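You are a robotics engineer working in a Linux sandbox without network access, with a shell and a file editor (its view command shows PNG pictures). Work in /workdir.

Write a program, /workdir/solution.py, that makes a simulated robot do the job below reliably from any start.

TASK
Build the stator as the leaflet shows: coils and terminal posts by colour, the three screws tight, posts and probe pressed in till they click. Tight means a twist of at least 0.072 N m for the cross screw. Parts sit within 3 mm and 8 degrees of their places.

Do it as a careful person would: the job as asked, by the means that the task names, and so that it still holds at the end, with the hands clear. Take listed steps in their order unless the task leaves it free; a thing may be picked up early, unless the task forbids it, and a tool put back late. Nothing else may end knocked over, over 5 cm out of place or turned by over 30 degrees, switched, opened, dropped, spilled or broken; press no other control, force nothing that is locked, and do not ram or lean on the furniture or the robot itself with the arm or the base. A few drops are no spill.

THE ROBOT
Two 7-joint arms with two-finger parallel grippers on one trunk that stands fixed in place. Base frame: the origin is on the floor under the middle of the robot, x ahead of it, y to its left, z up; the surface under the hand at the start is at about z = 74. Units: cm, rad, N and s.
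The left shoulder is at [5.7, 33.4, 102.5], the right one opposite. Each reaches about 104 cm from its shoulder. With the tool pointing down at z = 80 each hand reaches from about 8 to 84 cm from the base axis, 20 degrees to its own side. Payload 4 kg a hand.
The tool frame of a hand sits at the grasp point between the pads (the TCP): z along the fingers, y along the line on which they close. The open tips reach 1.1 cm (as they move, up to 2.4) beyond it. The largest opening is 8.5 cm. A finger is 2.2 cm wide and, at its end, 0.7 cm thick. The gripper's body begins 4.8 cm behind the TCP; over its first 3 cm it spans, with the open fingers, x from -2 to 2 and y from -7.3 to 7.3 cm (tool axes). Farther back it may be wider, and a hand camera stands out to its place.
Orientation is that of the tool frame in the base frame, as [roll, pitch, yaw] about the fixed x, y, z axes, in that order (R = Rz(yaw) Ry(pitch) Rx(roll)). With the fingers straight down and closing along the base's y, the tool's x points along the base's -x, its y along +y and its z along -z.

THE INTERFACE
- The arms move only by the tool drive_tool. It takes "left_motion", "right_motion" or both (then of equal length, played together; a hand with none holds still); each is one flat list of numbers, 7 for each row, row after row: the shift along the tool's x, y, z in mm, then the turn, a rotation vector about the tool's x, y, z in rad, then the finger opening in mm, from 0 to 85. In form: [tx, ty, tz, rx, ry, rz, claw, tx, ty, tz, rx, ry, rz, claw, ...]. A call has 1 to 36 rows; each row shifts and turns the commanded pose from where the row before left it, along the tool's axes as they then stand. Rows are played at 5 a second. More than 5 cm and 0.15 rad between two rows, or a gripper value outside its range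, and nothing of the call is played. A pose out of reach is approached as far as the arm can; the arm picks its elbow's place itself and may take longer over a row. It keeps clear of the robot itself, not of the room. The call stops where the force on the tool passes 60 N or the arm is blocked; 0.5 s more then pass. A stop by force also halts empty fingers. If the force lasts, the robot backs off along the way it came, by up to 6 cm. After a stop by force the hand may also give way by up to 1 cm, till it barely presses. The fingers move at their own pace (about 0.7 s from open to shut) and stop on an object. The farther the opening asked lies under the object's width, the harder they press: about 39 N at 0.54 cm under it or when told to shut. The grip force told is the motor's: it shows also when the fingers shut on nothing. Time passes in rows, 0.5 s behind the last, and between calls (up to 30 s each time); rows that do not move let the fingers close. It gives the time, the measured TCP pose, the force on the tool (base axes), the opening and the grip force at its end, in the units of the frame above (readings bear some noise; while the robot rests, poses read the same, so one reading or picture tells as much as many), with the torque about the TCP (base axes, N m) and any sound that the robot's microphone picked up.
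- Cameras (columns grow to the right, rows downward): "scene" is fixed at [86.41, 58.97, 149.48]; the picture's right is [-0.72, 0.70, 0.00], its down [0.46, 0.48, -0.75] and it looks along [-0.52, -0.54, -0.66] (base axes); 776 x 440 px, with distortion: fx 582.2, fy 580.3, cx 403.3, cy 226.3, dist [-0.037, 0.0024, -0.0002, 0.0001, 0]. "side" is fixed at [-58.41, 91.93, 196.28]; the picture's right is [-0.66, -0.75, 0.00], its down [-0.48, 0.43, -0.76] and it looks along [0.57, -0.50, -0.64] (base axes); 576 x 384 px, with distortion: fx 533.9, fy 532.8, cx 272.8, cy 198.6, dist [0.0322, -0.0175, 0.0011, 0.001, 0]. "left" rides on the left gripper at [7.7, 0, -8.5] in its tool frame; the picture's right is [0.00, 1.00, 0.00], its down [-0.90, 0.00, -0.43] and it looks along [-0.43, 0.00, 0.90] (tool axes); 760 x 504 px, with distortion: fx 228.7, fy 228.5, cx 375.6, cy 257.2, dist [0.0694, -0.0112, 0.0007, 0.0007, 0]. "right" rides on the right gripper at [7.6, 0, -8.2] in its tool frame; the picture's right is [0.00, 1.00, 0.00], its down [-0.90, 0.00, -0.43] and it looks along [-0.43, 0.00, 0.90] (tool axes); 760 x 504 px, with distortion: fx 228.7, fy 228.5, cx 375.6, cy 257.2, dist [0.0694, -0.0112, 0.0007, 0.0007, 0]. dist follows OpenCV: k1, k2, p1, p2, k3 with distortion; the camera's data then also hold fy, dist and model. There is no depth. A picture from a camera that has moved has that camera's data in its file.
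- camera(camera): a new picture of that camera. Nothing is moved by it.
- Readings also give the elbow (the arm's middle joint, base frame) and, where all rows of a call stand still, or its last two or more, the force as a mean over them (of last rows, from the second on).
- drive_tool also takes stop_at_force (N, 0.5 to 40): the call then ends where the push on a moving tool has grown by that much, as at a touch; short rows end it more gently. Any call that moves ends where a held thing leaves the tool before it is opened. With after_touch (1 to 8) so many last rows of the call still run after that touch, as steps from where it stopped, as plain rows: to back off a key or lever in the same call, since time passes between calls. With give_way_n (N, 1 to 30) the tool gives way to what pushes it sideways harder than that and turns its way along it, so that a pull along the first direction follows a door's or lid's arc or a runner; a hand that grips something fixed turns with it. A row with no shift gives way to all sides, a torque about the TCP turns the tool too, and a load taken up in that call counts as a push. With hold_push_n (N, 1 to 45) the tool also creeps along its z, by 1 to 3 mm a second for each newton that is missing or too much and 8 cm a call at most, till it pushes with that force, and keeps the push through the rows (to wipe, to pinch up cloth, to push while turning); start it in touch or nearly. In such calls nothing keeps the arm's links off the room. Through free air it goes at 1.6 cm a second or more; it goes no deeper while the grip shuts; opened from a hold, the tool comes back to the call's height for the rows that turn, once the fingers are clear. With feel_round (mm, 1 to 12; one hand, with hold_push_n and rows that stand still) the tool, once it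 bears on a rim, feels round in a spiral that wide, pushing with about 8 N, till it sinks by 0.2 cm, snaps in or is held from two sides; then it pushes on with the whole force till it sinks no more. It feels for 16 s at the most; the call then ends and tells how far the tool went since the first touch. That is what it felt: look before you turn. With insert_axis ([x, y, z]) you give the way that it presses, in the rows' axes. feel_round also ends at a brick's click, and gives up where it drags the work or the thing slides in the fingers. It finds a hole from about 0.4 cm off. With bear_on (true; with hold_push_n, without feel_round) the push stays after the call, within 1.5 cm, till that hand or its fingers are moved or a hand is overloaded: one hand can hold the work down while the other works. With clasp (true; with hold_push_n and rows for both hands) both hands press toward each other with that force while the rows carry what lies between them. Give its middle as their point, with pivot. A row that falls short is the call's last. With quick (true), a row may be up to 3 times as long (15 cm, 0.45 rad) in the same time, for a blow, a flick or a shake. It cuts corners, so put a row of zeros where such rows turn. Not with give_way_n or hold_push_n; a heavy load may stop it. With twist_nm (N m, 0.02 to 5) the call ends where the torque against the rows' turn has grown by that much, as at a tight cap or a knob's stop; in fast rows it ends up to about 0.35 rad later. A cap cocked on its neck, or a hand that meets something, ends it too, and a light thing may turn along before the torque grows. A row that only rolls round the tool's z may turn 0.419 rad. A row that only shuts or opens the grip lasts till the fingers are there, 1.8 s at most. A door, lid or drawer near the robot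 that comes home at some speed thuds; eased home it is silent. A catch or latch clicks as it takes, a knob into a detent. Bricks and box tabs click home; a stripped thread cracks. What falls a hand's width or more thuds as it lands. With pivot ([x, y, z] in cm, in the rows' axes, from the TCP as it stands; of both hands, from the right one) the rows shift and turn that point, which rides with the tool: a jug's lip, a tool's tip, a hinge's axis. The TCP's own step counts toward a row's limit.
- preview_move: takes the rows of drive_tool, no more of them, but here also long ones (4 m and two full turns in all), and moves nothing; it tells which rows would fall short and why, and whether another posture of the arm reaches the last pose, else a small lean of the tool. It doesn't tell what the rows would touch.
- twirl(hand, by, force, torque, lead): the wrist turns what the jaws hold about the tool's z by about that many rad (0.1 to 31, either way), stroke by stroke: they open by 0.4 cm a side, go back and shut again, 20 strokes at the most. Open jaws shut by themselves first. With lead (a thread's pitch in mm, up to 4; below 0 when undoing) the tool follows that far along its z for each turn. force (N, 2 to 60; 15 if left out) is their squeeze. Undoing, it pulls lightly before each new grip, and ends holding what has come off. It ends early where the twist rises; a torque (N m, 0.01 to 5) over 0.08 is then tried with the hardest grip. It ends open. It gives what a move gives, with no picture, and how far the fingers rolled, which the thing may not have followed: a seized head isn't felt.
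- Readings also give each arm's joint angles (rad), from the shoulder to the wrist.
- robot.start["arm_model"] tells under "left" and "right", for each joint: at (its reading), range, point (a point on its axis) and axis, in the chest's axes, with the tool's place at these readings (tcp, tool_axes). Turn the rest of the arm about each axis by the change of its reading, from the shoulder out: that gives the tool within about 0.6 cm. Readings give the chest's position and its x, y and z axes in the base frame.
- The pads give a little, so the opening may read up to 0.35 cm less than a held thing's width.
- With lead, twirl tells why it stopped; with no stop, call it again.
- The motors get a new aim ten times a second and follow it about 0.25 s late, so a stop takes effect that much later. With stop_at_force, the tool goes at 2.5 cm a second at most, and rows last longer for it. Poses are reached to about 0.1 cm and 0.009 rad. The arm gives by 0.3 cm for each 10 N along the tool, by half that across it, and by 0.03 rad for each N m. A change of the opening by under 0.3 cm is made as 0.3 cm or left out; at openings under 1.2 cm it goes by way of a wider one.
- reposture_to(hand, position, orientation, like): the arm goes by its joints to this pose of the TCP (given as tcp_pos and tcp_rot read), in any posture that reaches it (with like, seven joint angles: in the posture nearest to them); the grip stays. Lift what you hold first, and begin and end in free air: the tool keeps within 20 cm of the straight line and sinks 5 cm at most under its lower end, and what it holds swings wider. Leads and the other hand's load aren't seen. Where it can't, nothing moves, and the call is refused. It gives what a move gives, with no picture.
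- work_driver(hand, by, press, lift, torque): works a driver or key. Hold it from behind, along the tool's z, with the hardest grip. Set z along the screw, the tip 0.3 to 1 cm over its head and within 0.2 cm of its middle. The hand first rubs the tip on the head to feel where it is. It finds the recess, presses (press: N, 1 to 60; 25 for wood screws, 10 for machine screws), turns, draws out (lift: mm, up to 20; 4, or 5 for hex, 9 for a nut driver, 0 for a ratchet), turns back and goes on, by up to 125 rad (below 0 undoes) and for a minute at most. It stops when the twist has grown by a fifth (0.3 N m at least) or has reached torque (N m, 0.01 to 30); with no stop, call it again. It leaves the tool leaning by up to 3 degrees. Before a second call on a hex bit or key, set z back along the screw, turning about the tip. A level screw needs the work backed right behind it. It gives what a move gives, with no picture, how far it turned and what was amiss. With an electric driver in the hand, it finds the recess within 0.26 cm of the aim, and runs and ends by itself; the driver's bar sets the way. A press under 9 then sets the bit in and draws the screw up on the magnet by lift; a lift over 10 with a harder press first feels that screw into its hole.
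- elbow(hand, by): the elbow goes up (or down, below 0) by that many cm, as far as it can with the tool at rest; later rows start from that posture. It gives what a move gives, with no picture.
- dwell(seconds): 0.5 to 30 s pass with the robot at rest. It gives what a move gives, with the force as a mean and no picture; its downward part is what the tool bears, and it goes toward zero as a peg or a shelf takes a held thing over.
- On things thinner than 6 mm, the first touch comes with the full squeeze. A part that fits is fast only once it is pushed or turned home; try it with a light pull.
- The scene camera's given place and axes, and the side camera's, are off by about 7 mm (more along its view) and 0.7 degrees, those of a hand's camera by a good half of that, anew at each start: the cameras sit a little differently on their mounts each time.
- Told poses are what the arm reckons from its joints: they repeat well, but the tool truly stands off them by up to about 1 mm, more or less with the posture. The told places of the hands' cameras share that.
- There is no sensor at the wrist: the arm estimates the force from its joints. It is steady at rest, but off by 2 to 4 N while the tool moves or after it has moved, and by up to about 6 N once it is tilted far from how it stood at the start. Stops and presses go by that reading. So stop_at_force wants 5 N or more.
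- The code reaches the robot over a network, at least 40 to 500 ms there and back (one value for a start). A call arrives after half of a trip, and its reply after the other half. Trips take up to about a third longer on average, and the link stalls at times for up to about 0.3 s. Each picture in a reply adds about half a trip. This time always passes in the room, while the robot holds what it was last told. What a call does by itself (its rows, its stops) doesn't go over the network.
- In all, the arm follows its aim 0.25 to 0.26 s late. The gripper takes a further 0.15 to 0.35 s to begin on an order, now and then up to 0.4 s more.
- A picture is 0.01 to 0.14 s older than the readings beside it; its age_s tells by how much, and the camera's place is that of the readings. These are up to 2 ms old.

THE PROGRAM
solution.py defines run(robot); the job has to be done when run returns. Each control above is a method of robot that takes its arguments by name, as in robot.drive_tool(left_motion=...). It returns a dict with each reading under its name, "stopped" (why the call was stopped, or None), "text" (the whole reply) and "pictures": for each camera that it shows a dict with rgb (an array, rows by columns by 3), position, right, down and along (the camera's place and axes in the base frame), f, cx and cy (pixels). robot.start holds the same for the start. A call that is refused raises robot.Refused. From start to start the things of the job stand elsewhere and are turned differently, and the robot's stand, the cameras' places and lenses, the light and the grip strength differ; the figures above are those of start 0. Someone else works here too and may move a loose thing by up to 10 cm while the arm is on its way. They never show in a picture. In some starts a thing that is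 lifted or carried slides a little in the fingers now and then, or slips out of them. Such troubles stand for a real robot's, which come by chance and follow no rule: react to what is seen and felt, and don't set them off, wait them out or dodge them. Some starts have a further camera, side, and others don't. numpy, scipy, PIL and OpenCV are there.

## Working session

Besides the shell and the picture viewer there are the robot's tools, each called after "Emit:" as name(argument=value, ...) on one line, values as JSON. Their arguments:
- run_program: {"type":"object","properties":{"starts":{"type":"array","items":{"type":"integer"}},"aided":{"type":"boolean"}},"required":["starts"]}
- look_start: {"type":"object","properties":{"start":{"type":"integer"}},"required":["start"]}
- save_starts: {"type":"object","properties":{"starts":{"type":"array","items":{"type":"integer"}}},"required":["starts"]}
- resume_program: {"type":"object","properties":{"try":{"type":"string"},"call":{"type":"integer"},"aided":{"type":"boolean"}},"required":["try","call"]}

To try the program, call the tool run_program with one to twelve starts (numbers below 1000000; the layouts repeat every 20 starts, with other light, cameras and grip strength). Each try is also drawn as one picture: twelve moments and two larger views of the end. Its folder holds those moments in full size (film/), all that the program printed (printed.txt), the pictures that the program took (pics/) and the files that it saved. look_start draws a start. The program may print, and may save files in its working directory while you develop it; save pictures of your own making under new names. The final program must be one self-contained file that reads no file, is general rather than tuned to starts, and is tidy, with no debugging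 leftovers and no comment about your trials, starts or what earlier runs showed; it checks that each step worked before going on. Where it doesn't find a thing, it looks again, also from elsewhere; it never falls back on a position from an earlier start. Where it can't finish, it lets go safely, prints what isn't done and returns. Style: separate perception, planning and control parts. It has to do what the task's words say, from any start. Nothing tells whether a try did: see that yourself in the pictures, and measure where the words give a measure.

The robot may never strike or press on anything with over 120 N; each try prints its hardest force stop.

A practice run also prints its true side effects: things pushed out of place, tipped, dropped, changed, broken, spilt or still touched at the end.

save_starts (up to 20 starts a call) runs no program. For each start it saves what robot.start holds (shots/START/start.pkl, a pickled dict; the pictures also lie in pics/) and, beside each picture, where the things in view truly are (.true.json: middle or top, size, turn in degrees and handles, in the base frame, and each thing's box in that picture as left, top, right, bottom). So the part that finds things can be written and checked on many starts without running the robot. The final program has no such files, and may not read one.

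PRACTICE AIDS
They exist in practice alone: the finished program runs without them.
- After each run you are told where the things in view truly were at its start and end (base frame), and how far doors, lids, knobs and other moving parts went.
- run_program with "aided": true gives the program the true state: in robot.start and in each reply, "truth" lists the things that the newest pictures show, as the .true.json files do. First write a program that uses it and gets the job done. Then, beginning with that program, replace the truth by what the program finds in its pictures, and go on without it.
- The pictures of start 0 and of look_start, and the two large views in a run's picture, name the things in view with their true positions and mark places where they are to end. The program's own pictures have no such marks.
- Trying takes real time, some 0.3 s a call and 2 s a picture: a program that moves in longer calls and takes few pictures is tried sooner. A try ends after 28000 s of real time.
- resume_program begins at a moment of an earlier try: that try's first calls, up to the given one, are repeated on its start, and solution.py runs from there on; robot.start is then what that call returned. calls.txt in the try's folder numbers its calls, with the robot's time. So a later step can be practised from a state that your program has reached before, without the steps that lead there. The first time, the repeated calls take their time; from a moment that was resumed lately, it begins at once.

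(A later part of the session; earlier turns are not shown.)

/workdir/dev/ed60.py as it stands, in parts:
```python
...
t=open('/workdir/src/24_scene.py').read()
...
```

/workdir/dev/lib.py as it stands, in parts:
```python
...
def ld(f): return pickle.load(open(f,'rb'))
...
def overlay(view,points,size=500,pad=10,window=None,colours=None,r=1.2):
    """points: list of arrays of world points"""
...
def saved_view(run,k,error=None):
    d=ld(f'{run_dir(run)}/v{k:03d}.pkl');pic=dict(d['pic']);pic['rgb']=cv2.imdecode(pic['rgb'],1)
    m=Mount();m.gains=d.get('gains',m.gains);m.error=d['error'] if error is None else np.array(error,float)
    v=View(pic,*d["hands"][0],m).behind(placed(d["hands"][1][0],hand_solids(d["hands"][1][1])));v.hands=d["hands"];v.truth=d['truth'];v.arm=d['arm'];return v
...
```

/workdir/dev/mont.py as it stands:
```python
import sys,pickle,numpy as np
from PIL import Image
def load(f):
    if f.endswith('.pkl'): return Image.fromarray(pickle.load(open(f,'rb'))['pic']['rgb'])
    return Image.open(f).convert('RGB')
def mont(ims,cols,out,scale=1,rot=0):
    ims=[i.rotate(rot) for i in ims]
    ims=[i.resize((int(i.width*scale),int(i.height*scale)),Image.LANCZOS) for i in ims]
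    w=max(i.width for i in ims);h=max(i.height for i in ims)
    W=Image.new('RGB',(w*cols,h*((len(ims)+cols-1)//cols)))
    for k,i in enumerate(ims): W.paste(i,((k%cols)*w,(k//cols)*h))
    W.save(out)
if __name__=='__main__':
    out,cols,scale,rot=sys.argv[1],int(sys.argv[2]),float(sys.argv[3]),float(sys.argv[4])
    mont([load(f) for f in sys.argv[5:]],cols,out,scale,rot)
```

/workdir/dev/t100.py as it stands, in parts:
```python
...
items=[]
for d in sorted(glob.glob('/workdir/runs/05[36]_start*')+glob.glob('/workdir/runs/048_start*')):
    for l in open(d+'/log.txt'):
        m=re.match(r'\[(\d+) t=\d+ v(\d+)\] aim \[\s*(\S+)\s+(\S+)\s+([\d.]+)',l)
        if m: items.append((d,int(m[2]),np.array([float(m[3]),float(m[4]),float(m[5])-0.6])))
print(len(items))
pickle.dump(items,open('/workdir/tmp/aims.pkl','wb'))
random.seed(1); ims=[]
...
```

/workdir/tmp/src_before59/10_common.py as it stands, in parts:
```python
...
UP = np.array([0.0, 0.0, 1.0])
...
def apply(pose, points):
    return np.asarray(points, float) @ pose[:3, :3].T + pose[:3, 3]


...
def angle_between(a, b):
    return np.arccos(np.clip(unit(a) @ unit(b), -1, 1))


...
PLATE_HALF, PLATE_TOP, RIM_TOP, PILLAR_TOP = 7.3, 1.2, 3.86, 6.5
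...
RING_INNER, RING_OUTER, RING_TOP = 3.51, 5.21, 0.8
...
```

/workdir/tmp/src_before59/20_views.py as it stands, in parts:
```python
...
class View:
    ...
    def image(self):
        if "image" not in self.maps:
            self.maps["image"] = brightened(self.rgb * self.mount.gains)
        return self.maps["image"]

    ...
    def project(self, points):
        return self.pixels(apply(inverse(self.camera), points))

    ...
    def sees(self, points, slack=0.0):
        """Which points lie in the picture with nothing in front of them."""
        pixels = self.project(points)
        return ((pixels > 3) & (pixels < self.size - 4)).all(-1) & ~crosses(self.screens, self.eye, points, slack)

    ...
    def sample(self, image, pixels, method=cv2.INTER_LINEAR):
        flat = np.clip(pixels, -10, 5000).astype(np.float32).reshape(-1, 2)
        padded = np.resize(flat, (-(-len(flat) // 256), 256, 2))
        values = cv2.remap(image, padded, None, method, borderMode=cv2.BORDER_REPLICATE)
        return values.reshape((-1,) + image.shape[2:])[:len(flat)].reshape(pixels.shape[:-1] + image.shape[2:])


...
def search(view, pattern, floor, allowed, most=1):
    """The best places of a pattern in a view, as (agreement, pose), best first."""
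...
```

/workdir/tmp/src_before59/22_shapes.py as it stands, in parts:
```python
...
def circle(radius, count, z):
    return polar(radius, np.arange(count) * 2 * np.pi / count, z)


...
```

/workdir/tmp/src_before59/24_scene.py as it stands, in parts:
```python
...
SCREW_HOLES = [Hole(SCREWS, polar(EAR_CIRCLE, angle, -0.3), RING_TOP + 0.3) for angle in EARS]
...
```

View /workdir/tmp/m2.png

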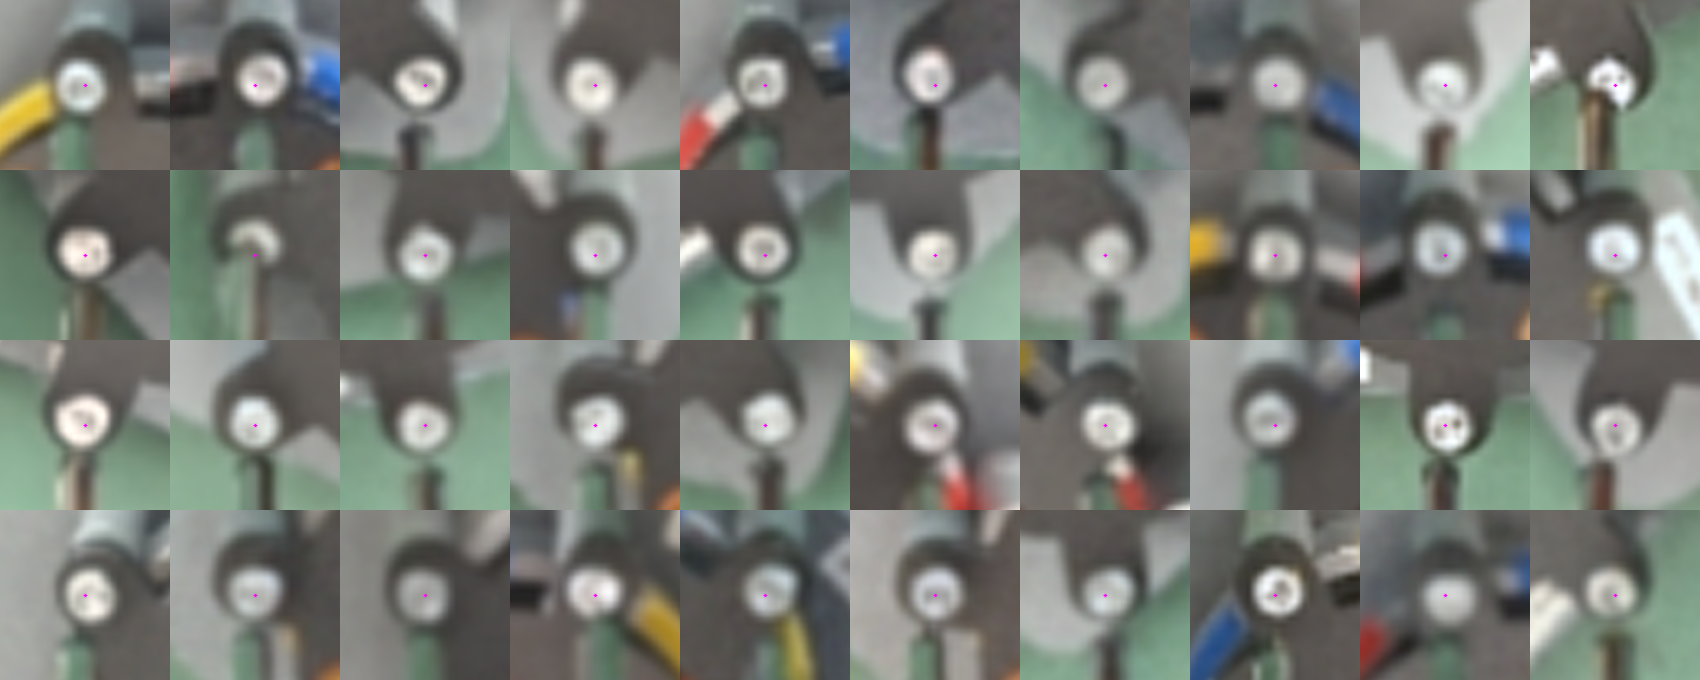

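```bash
cd /workdir/dev; cat > t101.py <<'E'
from lib import *
items=ld('/workdir/tmp/aims.pkl')
def contrast(v,p):
    grey=v.image.min(2)
    disc=v.sample(grey,v.project(p+np.r_[circle(0.15,6,0),circle(0.3,12,0)]))
    ear=v.sample(grey,v.project(p+circle(0.65,16,-0.6)))
    return np.percentile(disc,65),np.percentile(ear,25)
out=[]
for d,k,p in items:
    v=saved_view(d,k); a,b=contrast(v,p); out.append((a/b,a,b,d[-11:],k))
out.sort()
for o in out[:12]: print(np.round(o[:3],2),o[3:])
print(np.percentile([o[0] for o in out],[5,25,50,75,95]))
# empty ears: views right after the ring is seated
neg=[];ims=[]
for d in sorted(glob.glob('/workdir/runs/05[36]_start*')+glob.glob('/workdir/runs/048_start*')):
    L=open(d+'/log.txt').read().splitlines()
    i=next((i for i,l in enumerate(L) if 'CHECKPOINT next: screw 1' in l),None)
    if i is None: continue
    k=int(re.search(r' v(\d+)\]',L[i])[1]); c=int(L[i][1:].split()[0])
    st=ld(f'{d}/cp_{c}.pkl'); h=max((t for t in st['things'] if t['kind']=='housing'),key=lambda t:t['score'])['pose']
    v=saved_view(d,k)
    for hole in SCREW_HOLES:
        p=apply(h,hole.tip+(PILLAR_TOP+2.0)*UP)
        if v.sees(p[None]+circle(0.8,6,0),0.1).all():
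            a,b=contrast(v,p); neg.append((a/b,a,b,d[-11:],k,np.linalg.norm(p-v.eye),np.degrees(angle_between(v.eye-p,UP))))
            uv=v.project(p); r=1.6*229/np.linalg.norm(p-v.eye)
            im=np.array(overlay(v,[p[None]],170,window=(*(uv-r),*(uv+r)))); cv2.putText(im,f'{a/b:.2f}',(5,18),0,.6,(255,255,0),2); ims.append((a/b,Image.fromarray(im)))
neg.sort(reverse=True)
for o in neg[:12]: print(np.round(o[:3],2),o[3:])
print(len(neg),np.percentile([o[0] for o in neg],[5,25,50,75,95]))
ims.sort(key=lambda x:-x[0]); mont([i for _,i in ims[:60:2]],10,'/workdir/tmp/m2.png')
E
python t101.py
```

```text
[ 1.11 97.75 87.67] ('053_start76', 51)
[  1.4  118.38  84.6 ] ('053_start70', 75)
[  1.62 125.85  77.92] ('056_start83', 72)
[  1.77 132.25  74.79] ('053_start72', 73)
[  2.07 174.46  84.11] ('053_start71', 47)
[  2.1  195.14  93.11] ('056_start87', 51)
[  2.1  175.15  83.22] ('053_start72', 74)
[  2.14 176.55  82.46] ('053_start72', 70)
[  2.15 197.57  91.73] ('056_start85', 46)
[  2.18 195.72  89.61] ('053_start71', 58)
[  2.19 178.95  81.53] ('056_start82', 55)
[  2.2  207.64  94.42] ('056_start79', 69)
[2.235 2.49  2.649 2.832 3.179]
[  1.77 117.89  66.72] ('053_start72', 38, np.float64(21.908578054285698), np.float64(39.68039436938014))
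[  1.62 127.6   78.58] ('056_start78', 42, np.float64(22.39402724048934), np.float64(39.88631732413007))
[  1.61 114.72  71.39] ('048_start61', 35, np.float64(23.02760896584979), np.float64(39.65937581612624))
[  1.6  117.53  73.38] ('053_start69', 35, np.float64(22.458932912958897), np.float64(38.64302547470201))
[  1.57 120.4   76.48] ('056_start87', 38, np.float64(20.42200966822386), np.float64(32.342814213602196))
[  1.55 111.32  71.81] ('056_start89', 35, np.float64(23.18181832484513), np.float64(38.77659560632906))
[  1.53 132.83  87.05] ('056_start86', 35, np.float64(21.75253545842559), np.float64(39.06799594518568))
[  1.51 100.98  66.89] ('053_start71', 35, np.float64(22.785111255287134), np.float64(37.759932798378074))
[  1.49 124.35  83.29] ('053_start68', 38, np.float64(22.832280066112517), np.float64(38.26684262588112))
[  1.49 135.26  90.63] ('048_start63', 35, np.float64(22.088992298463594), np.float64(39.43938694361854))
[  1.47 108.86  73.86] ('048_start61', 35, np.float64(21.131755999564074), np.float64(32.9737298559907))
[  1.47 130.24  88.4 ] ('056_start83', 44, np.float64(23.40359873886274), np.float64(38.63375433546512))
91 [0.894 0.996 1.083 1.312 1.562]
```

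View /workdir/tmp/m2.png

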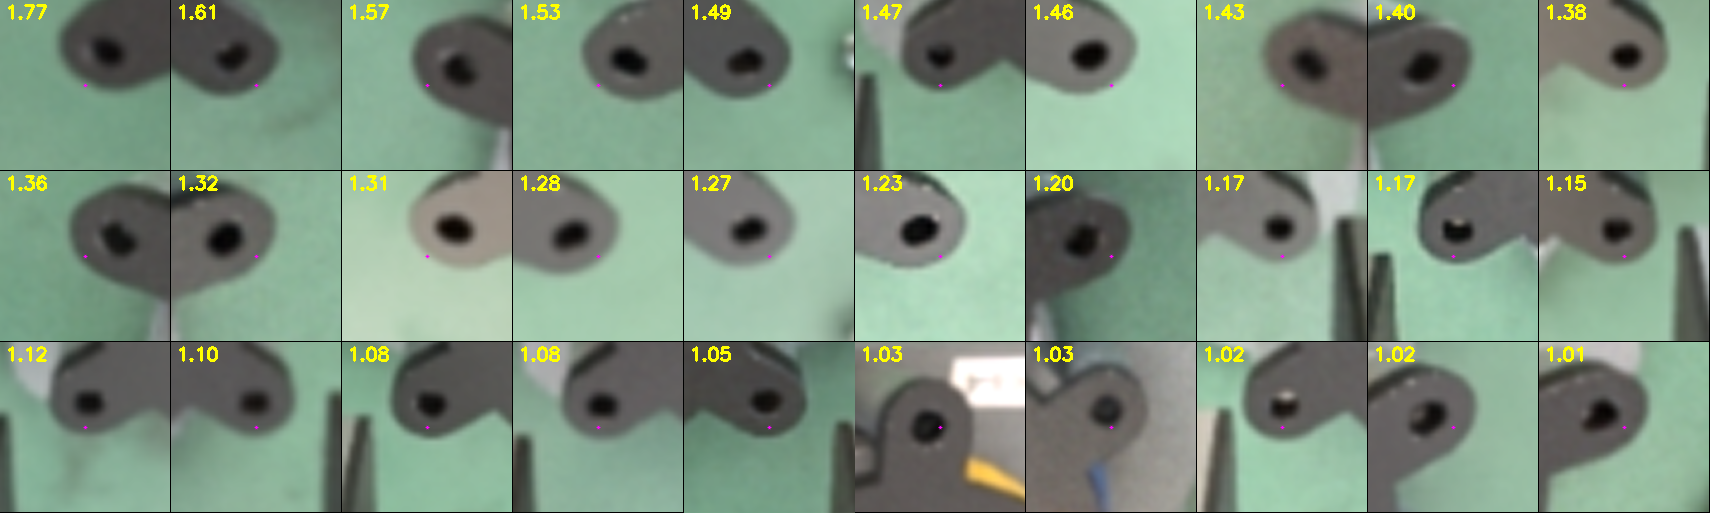

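```bash
cd /workdir/dev; cat > t102.py <<'E'
from lib import *
items=ld('/workdir/tmp/aims.pkl'); ims=[]
for d,k,p in items:
    if (d[-11:],k) in [('053_start76', 51),('053_start70', 75),('056_start83', 72),('053_start72', 73),('053_start71', 47)]:
        v=saved_view(d,k); uv=v.project(p); r=2*229/np.linalg.norm(p-v.eye)
        ims.append(overlay(v,[p[None]],260,window=(*(uv-r),*(uv+r))))
mont(ims,5,'/workdir/tmp/m2.png')
E
python t102.py; for d in ../runs/048_* ../runs/053_* ../runs/056_*; do echo $d $(tail -1 $d/printed.txt | cut -c1-120); done | grep -v "is built"
```

```text
../runs/048_start55 Not done: screw 3, tightening screw 1, tightening screw 2, tightening screw 3, laying the screwdriver down, blue post, r
../runs/048_start59 Not done: probe, putting the screwdriver back
../runs/056_start81 Not done: tightening screw 2, tightening screw 3, laying the screwdriver down, blue post, red post, yellow post, probe,
```

View /workdir/tmp/m2.png

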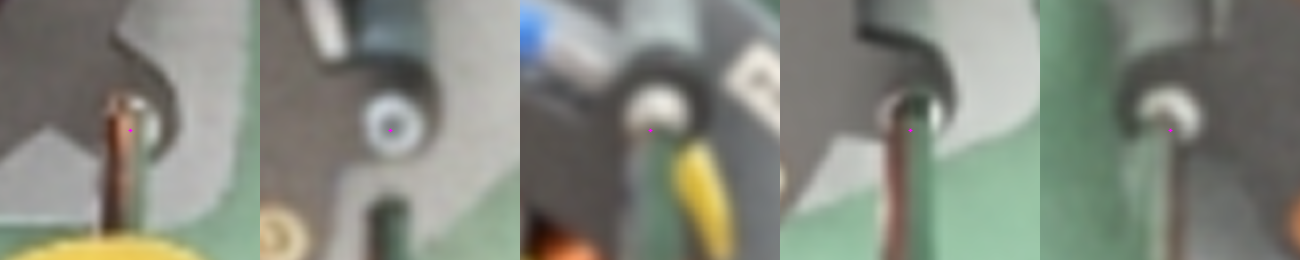

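```bash
cd /workdir; for d in runs/048_* runs/053_* runs/056_* runs/058_*; do n=$(grep -n "sit straight" $d/log.txt | head -1 | cut -d: -f1); [ -n "$n" ] && { echo "== $d"; head -$n $d/log.txt | grep -E "\] (bit|aim|taker gap)|work_driver" | tail -13 | cut -c1-130; }; done
```

```text
== runs/048_start63
[356 t=1070 v47]    work_driver: the twist has grown | turned: 11.886
[357 t=1078 v47]    work_driver: the twist has grown | turned: 0.07
[366 t=1089 v48] bit -0.05 1.0 [-1.4  -0.08 15.93] 2.92
[371 t=1098 v49] bit 0.05 1.0 [-0.5  -0.02 15.97] 2.88
[376 t=1104 v50] aim [38.41 -4.05 82.67] lean 0.1 [ 0.84  0.49 -0.02  1.4   0.01  1.25  0.71]
[377 t=1140 v50]    work_driver: the bit has left its recess | turned: 5.079
[382 t=1146 v51] aim [38.51 -4.07 82.69] lean 0.2 [ 0.86  0.48 -0.    1.43  0.    1.23  1.75]
[383 t=1219 v51]    work_driver: the bit has left its recess | turned: 0.489
[390 t=1230 v52] bit -0.67 0.0 [-2.19  1.04 15.1 ] 2.92
[395 t=1238 v53] bit 0.02 0.0 [ 0.79 -0.36 15.3 ] 2.92
[402 t=1247 v54] bit 0.03 0.04 [ 1.19  0.23 15.31] 2.92
[407 t=1255 v55] bit -0.05 0.07 [-0.94  0.62 15.26] 2.92
[414 t=1264 v56] bit 0.03 0.0 [-2.2   1.04 15.13] 2.92
== runs/048_start64
[396 t=928 v51]    work_driver: the bit has slid off the head | turned: 0.0
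[401 t=937 v52] aim [28.79  5.83 82.82] lean 0.1 [ 0.91  0.4  -0.19  1.55  0.08  1.2   0.46]
[402 t=1009 v52]    work_driver: the bit has left its recess | turned: 5.934
[409 t=1020 v53] bit -0.05 1.0 [-1.11  0.16 16.1 ] 2.92
[416 t=1032 v54] bit 0.04 0.97 [-1.12  0.17 16.1 ] 2.92
[423 t=1041 v55] bit 0.03 0.98 [-1.12  0.15 16.12] 2.92
[429 t=1052 v56] bit 0.02 0.98 [-1.1   0.14 16.1 ] 2.92
[435 t=1063 v57] bit 0.05 0.98 [-1.13  0.11 16.15] 2.92
[440 t=1073 v58] bit -0.01 0.99 [-1.1   0.11 16.1 ] 2.92
[445 t=1080 v59] bit 0.03 1.0 [-1.11  0.11 16.13] 2.92
[452 t=1092 v60] bit 0.02 0.95 [-1.09  0.1  16.11] 2.92
[457 t=1100 v61] bit 0.02 1.0 [-1.1   0.09 16.13] 2.92
[463 t=1111 v62] bit 0.02 1.0 [-1.1   0.09 16.11] 2.92
== runs/053_start74
[474 t=1594 v62]    work_driver: None | turned: 13.055
[475 t=1605 v62]    work_driver: the twist has grown | turned: 0.559
[476 t=1613 v62]    work_driver: the twist has grown | turned: 0.0
[483 t=1627 v63] bit -0.07 1.0 [-1.44  0.07 15.98] 2.92
[490 t=1640 v64] bit 0.08 0.97 [-1.18  0.07 16.01] 2.92
[498 t=1656 v65] bit 0.05 0.94 [-1.18  0.07 16.06] 2.92
[503 t=1666 v66] bit -0.0 0.97 [-1.13  0.07 16.01] 2.92
[509 t=1679 v67] bit 0.03 0.99 [-1.13  0.07 16.04] 2.92
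[514 t=1691 v68] bit 0.02 0.91 [-1.04  0.09 16.02] 2.92
[521 t=1705 v69] bit 0.04 0.92 [-1.04  0.02 16.07] 2.92
[528 t=1718 v70] bit -0.0 0.94 [-0.96  0.04 16.03] 2.92
[536 t=1734 v71] bit -0.0 1.0 [-0.96  0.07 16.03] 2.92
[543 t=1748 v72] bit 0.0 0.81 [-0.91  0.04 16.  ] 2.92
== runs/053_start75
[338 t=912 v44]    work_driver: the bit has slid off the head | turned: 1.239
[345 t=923 v45] aim [49.67 -4.08 82.9 ] lean 0.3 [ 0.75  0.67  0.09  1.07 -0.05  1.4  -0.15]
[346 t=938 v45]    work_driver: the bit has slid off the head | turned: 0.0
[354 t=951 v46] bit -0.08 1.0 [-1.51  0.01 15.94] 2.92
[359 t=962 v47] bit 0.07 1.0 [-1.46 -0.   15.94] 2.92
[368 t=981 v48] bit 0.07 1.0 [-1.48 -0.   16.  ] 2.92
[374 t=993 v49] bit -0.01 1.0 [-1.44 -0.04 15.92] 2.92
[381 t=1004 v50] bit 0.08 1.0 [-1.46 -0.01 16.  ] 2.92
[387 t=1016 v51] bit 0.03 1.0 [-1.44 -0.02 15.96] 2.92
[392 t=1026 v52] bit 0.05 1.0 [-1.46 -0.02 16.01] 2.92
[397 t=1037 v53] bit 0.0 1.0 [-1.42 -0.01 15.94] 2.92
[404 t=1048 v54] bit 0.08 1.0 [-1.46 -0.02 16.01] 2.92
[409 t=1059 v55] bit -0.01 1.0 [-1.43 -0.02 15.94] 2.92
== runs/053_start76
[405 t=1090 v50]    work_driver: the bit has slid off the head | turned: 1.239
[413 t=1102 v51] aim [69.16  2.75 83.  ] lean 8.1 [ 0.55  0.96  0.11  0.52 -0.09  1.53  2.65]
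[414 t=1119 v51]    work_driver: the work gives way under the push | turned: 0.925
[422 t=1133 v52] bit -0.38 0.84 [ 2.37 -0.14 15.6 ] 2.91
[427 t=1143 v53] bit 0.17 0.82 [ 2.39 -0.13 15.58] 2.91
[433 t=1154 v54] bit 0.19 0.97 [ 2.94 -0.1  15.67] 2.91
[438 t=1164 v55] bit 0.11 0.82 [ 2.4  -0.11 15.58] 2.91
[445 t=1174 v56] bit 0.17 1.0 [ 2.94 -0.11 15.66] 2.91
[452 t=1185 v57] bit 0.11 0.82 [ 2.4  -0.11 15.57] 2.91
[459 t=1198 v58] bit 0.21 1.0 [ 2.93 -0.1  15.68] 2.91
[466 t=1209 v59] bit 0.08 0.75 [ 1.35 -0.13 15.7 ] 2.91
[473 t=1219 v60] bit 0.05 1.0 [ 2.97 -0.1  15.51] 2.91
[480 t=1230 v61] bit 0.25 0.78 [ 0.86 -0.14 15.74] 2.91
== runs/056_start87
[401 t=932 v52]    work_driver: None | turned: 10.315
[402 t=984 v52]    work_driver: None | turned: 15.83
[403 t=1030 v52]    work_driver: the twist has grown | turned: 13.526
[404 t=1045 v52]    work_driver: the twist has grown | turned: 0.087
[413 t=1058 v53] bit 0.06 0.68 [-1.83 -0.02 18.06] 2.94
[420 t=1070 v54] bit 0.06 0.67 [-1.82 -0.03 18.02] 2.94
[426 t=1079 v55] bit 0.09 0.65 [-1.85 -0.02 18.11] 2.94
[431 t=1089 v56] bit 0.02 0.68 [-1.79 -0.04 18.03] 2.94
[439 t=1105 v57] bit 0.1 0.68 [-1.84 -0.03 18.13] 2.94
[446 t=1116 v58] bit -0.01 0.65 [-1.79 -0.03 18.03] 2.94
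[453 t=1126 v59] bit -0.0 0.65 [-1.77 -0.03 18.03] 2.94
[460 t=1137 v60] bit -0.03 0.68 [-1.78 -0.06 18.  ] 2.94
[467 t=1148 v61] bit 0.11 0.7 [-1.79 -0.07 18.02] 2.94
== runs/056_start88
[445 t=1498 v60]    work_driver: None | turned: 15.848
[446 t=1512 v60]    work_driver: the twist has grown | turned: 2.409
[447 t=1520 v60]    work_driver: the twist has grown | turned: 0.087
[455 t=1532 v61] bit -0.09 1.0 [-1.24  0.01 15.82] 2.89
[462 t=1543 v62] bit 0.01 1.0 [-1.14  0.01 15.79] 2.89
[467 t=1551 v63] bit 0.06 1.0 [-1.15 -0.01 15.84] 2.89
[474 t=1563 v64] bit 0.01 1.0 [-1.01  0.01 15.82] 2.89
[479 t=1573 v65] bit 0.03 1.0 [-1.02  0.   15.85] 2.89
[486 t=1585 v66] bit 0.02 1.0 [-1.    0.02 15.83] 2.89
[494 t=1599 v67] bit 0.04 0.92 [-1.01  0.04 15.87] 2.89
[500 t=1609 v68] bit -0.01 0.9 [-0.98  0.04 15.83] 2.89
[507 t=1622 v69] bit 0.04 0.9 [-0.99  0.01 15.87] 2.89
[513 t=1633 v70] bit -0.02 0.95 [-0.93  0.   15.82] 2.89
```

```bash
cd /workdir; cp -r src tmp/src_before60; cd dev; cat > t103.py <<'E'
from lib import *
items=ld('/workdir/tmp/aims.pkl')
def feats(v,mouth):
    grey=v.image.min(2)
    hole,head,ear=(v.sample(grey,v.project(mouth+pts)) for pts in (np.r_[circle(0.07,4,0),circle(0.17,8,0)],circle(0.33,16,0.45),circle(0.58,16,0)))
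    e=np.percentile(ear,40)
    return hole.min()/e,np.percentile(head,85)/e
pos=[];neg=[];ims=[]
for d in sorted(glob.glob('/workdir/runs/05[36]_start*')+glob.glob('/workdir/runs/048_start*')):
    L=open(d+'/log.txt').read().splitlines()
    i=next((i for i,l in enumerate(L) if 'CHECKPOINT next: screw 1' in l),None)
    if i is None: continue
    k=int(re.search(r' v(\d+)\]',L[i])[1]); c=int(L[i][1:].split()[0])
    st=ld(f'{d}/cp_{c}.pkl'); h=max((t for t in st['things'] if t['kind']=='housing'),key=lambda t:t['score'])['pose']
    v=saved_view(d,k)
    for hole in SCREW_HOLES:
        p=apply(h,hole.tip+(PILLAR_TOP+hole.depth)*UP)
        if v.sees(p[None]+circle(0.8,6,0),0.1).all(): neg.append((*feats(v,p),np.degrees(angle_between(v.eye-p,UP)),np.linalg.norm(p-v.eye)))
    for dd,k,p in items:
        if dd==d:
            p=np.r_[p[:2],h[2,3]+PILLAR_TOP+RING_TOP]; pos.append((*feats(saved_view(d,k),p),d[-7:],k))
neg=np.array(neg); print(np.percentile(neg,[0,5,50,95,100],axis=0)); print(neg[neg[:,2]<25])
for p in sorted(pos)[:8]: print(np.round(p[:2],2),p[2:])
for p in sorted(pos,key=lambda p:p[1])[:8]: print(np.round(p[:2],2),p[2:])
E
python t103.py; python - <<'E'
import json
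print(json.load(open('/workdir/runs/059_start99/pics/401_right.json')) if __import__('os').path.exists('/workdir/runs/059_start99/pics/401_right.json') else __import__('glob').glob('/workdir/runs/059_start99/pics/40*'))
E
```

```text
[[ 0.019  0.949 10.074 17.988]
 [ 0.048  0.992 11.881 18.435]
 [ 0.204  1.023 30.713 21.183]
 [ 0.459  1.148 38.153 23.522]
 [ 0.569  1.338 40.119 24.113]]
[[ 0.216  0.949 13.165 18.818]
 [ 0.373  1.001 14.114 19.504]
 [ 0.508  0.992 13.886 18.86 ]
 [ 0.208  1.023 14.    18.862]
 [ 0.422  1.048 14.297 18.621]
 [ 0.197  1.01  14.473 19.653]
 [ 0.154  1.038 15.523 18.767]
 [ 0.385  1.017 13.838 19.185]
 [ 0.406  1.051 13.587 19.086]
 [ 0.237  1.03  15.411 18.629]
 [ 0.171  1.097 14.303 19.494]
 [ 0.225  1.028 10.235 18.844]
 [ 0.24   1.019 13.33  18.735]
 [ 0.31   0.995 14.023 18.799]
 [ 0.205  1.006 12.552 19.287]
 [ 0.325  1.022 10.074 18.73 ]
 [ 0.405  1.078 14.116 18.736]
 [ 0.272  1.016 13.518 19.452]
 [ 0.509  1.051 15.022 18.39 ]
 [ 0.224  0.986 13.174 18.826]
 [ 0.569  1.037 13.841 18.728]
 [ 0.14   1.002 13.488 19.257]
 [ 0.182  1.01  14.339 17.988]
 [ 0.274  0.992 13.415 19.187]
 [ 0.374  1.026 11.764 18.471]
 [ 0.525  1.003 11.976 18.994]
 [ 0.27   1.001 13.471 19.131]
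 [ 0.428  0.979 12.32  19.53 ]
 [ 0.34   1.036 14.798 18.481]
 [ 0.496  1.014 13.36  19.715]
 [ 0.263  1.011 14.312 18.275]
 [ 0.222  1.023 10.205 18.751]
 [ 0.245  1.05  13.813 18.318]
 [ 0.305  0.991 13.218 18.648]
 [ 0.203  1.043 14.338 18.364]
 [ 0.36   0.983 11.245 19.344]]
[0.69 1.44] ('start76', 51)
[0.98 2.18] ('start56', 50)
[1.06 1.81] ('start70', 75)
[1.07 2.25] ('start66', 90)
[1.21 2.16] ('start83', 72)
[1.25 2.07] ('start73', 64)
[1.3  2.34] ('start86', 48)
[1.3  2.35] ('start82', 62)
[0.69 1.44] ('start76', 51)
[1.06 1.81] ('start70', 75)
[1.45 1.82] ('start71', 47)
[1.61 1.83] ('start72', 58)
[1.49 1.88] ('start72', 74)
[1.83 1.92] ('start59', 54)
[2.03 1.93] ('start59', 56)
[1.89 1.95] ('start71', 75)
['/workdir/runs/059_start99/pics/401_left.png', '/workdir/runs/059_start99/pics/401_left.json']
```

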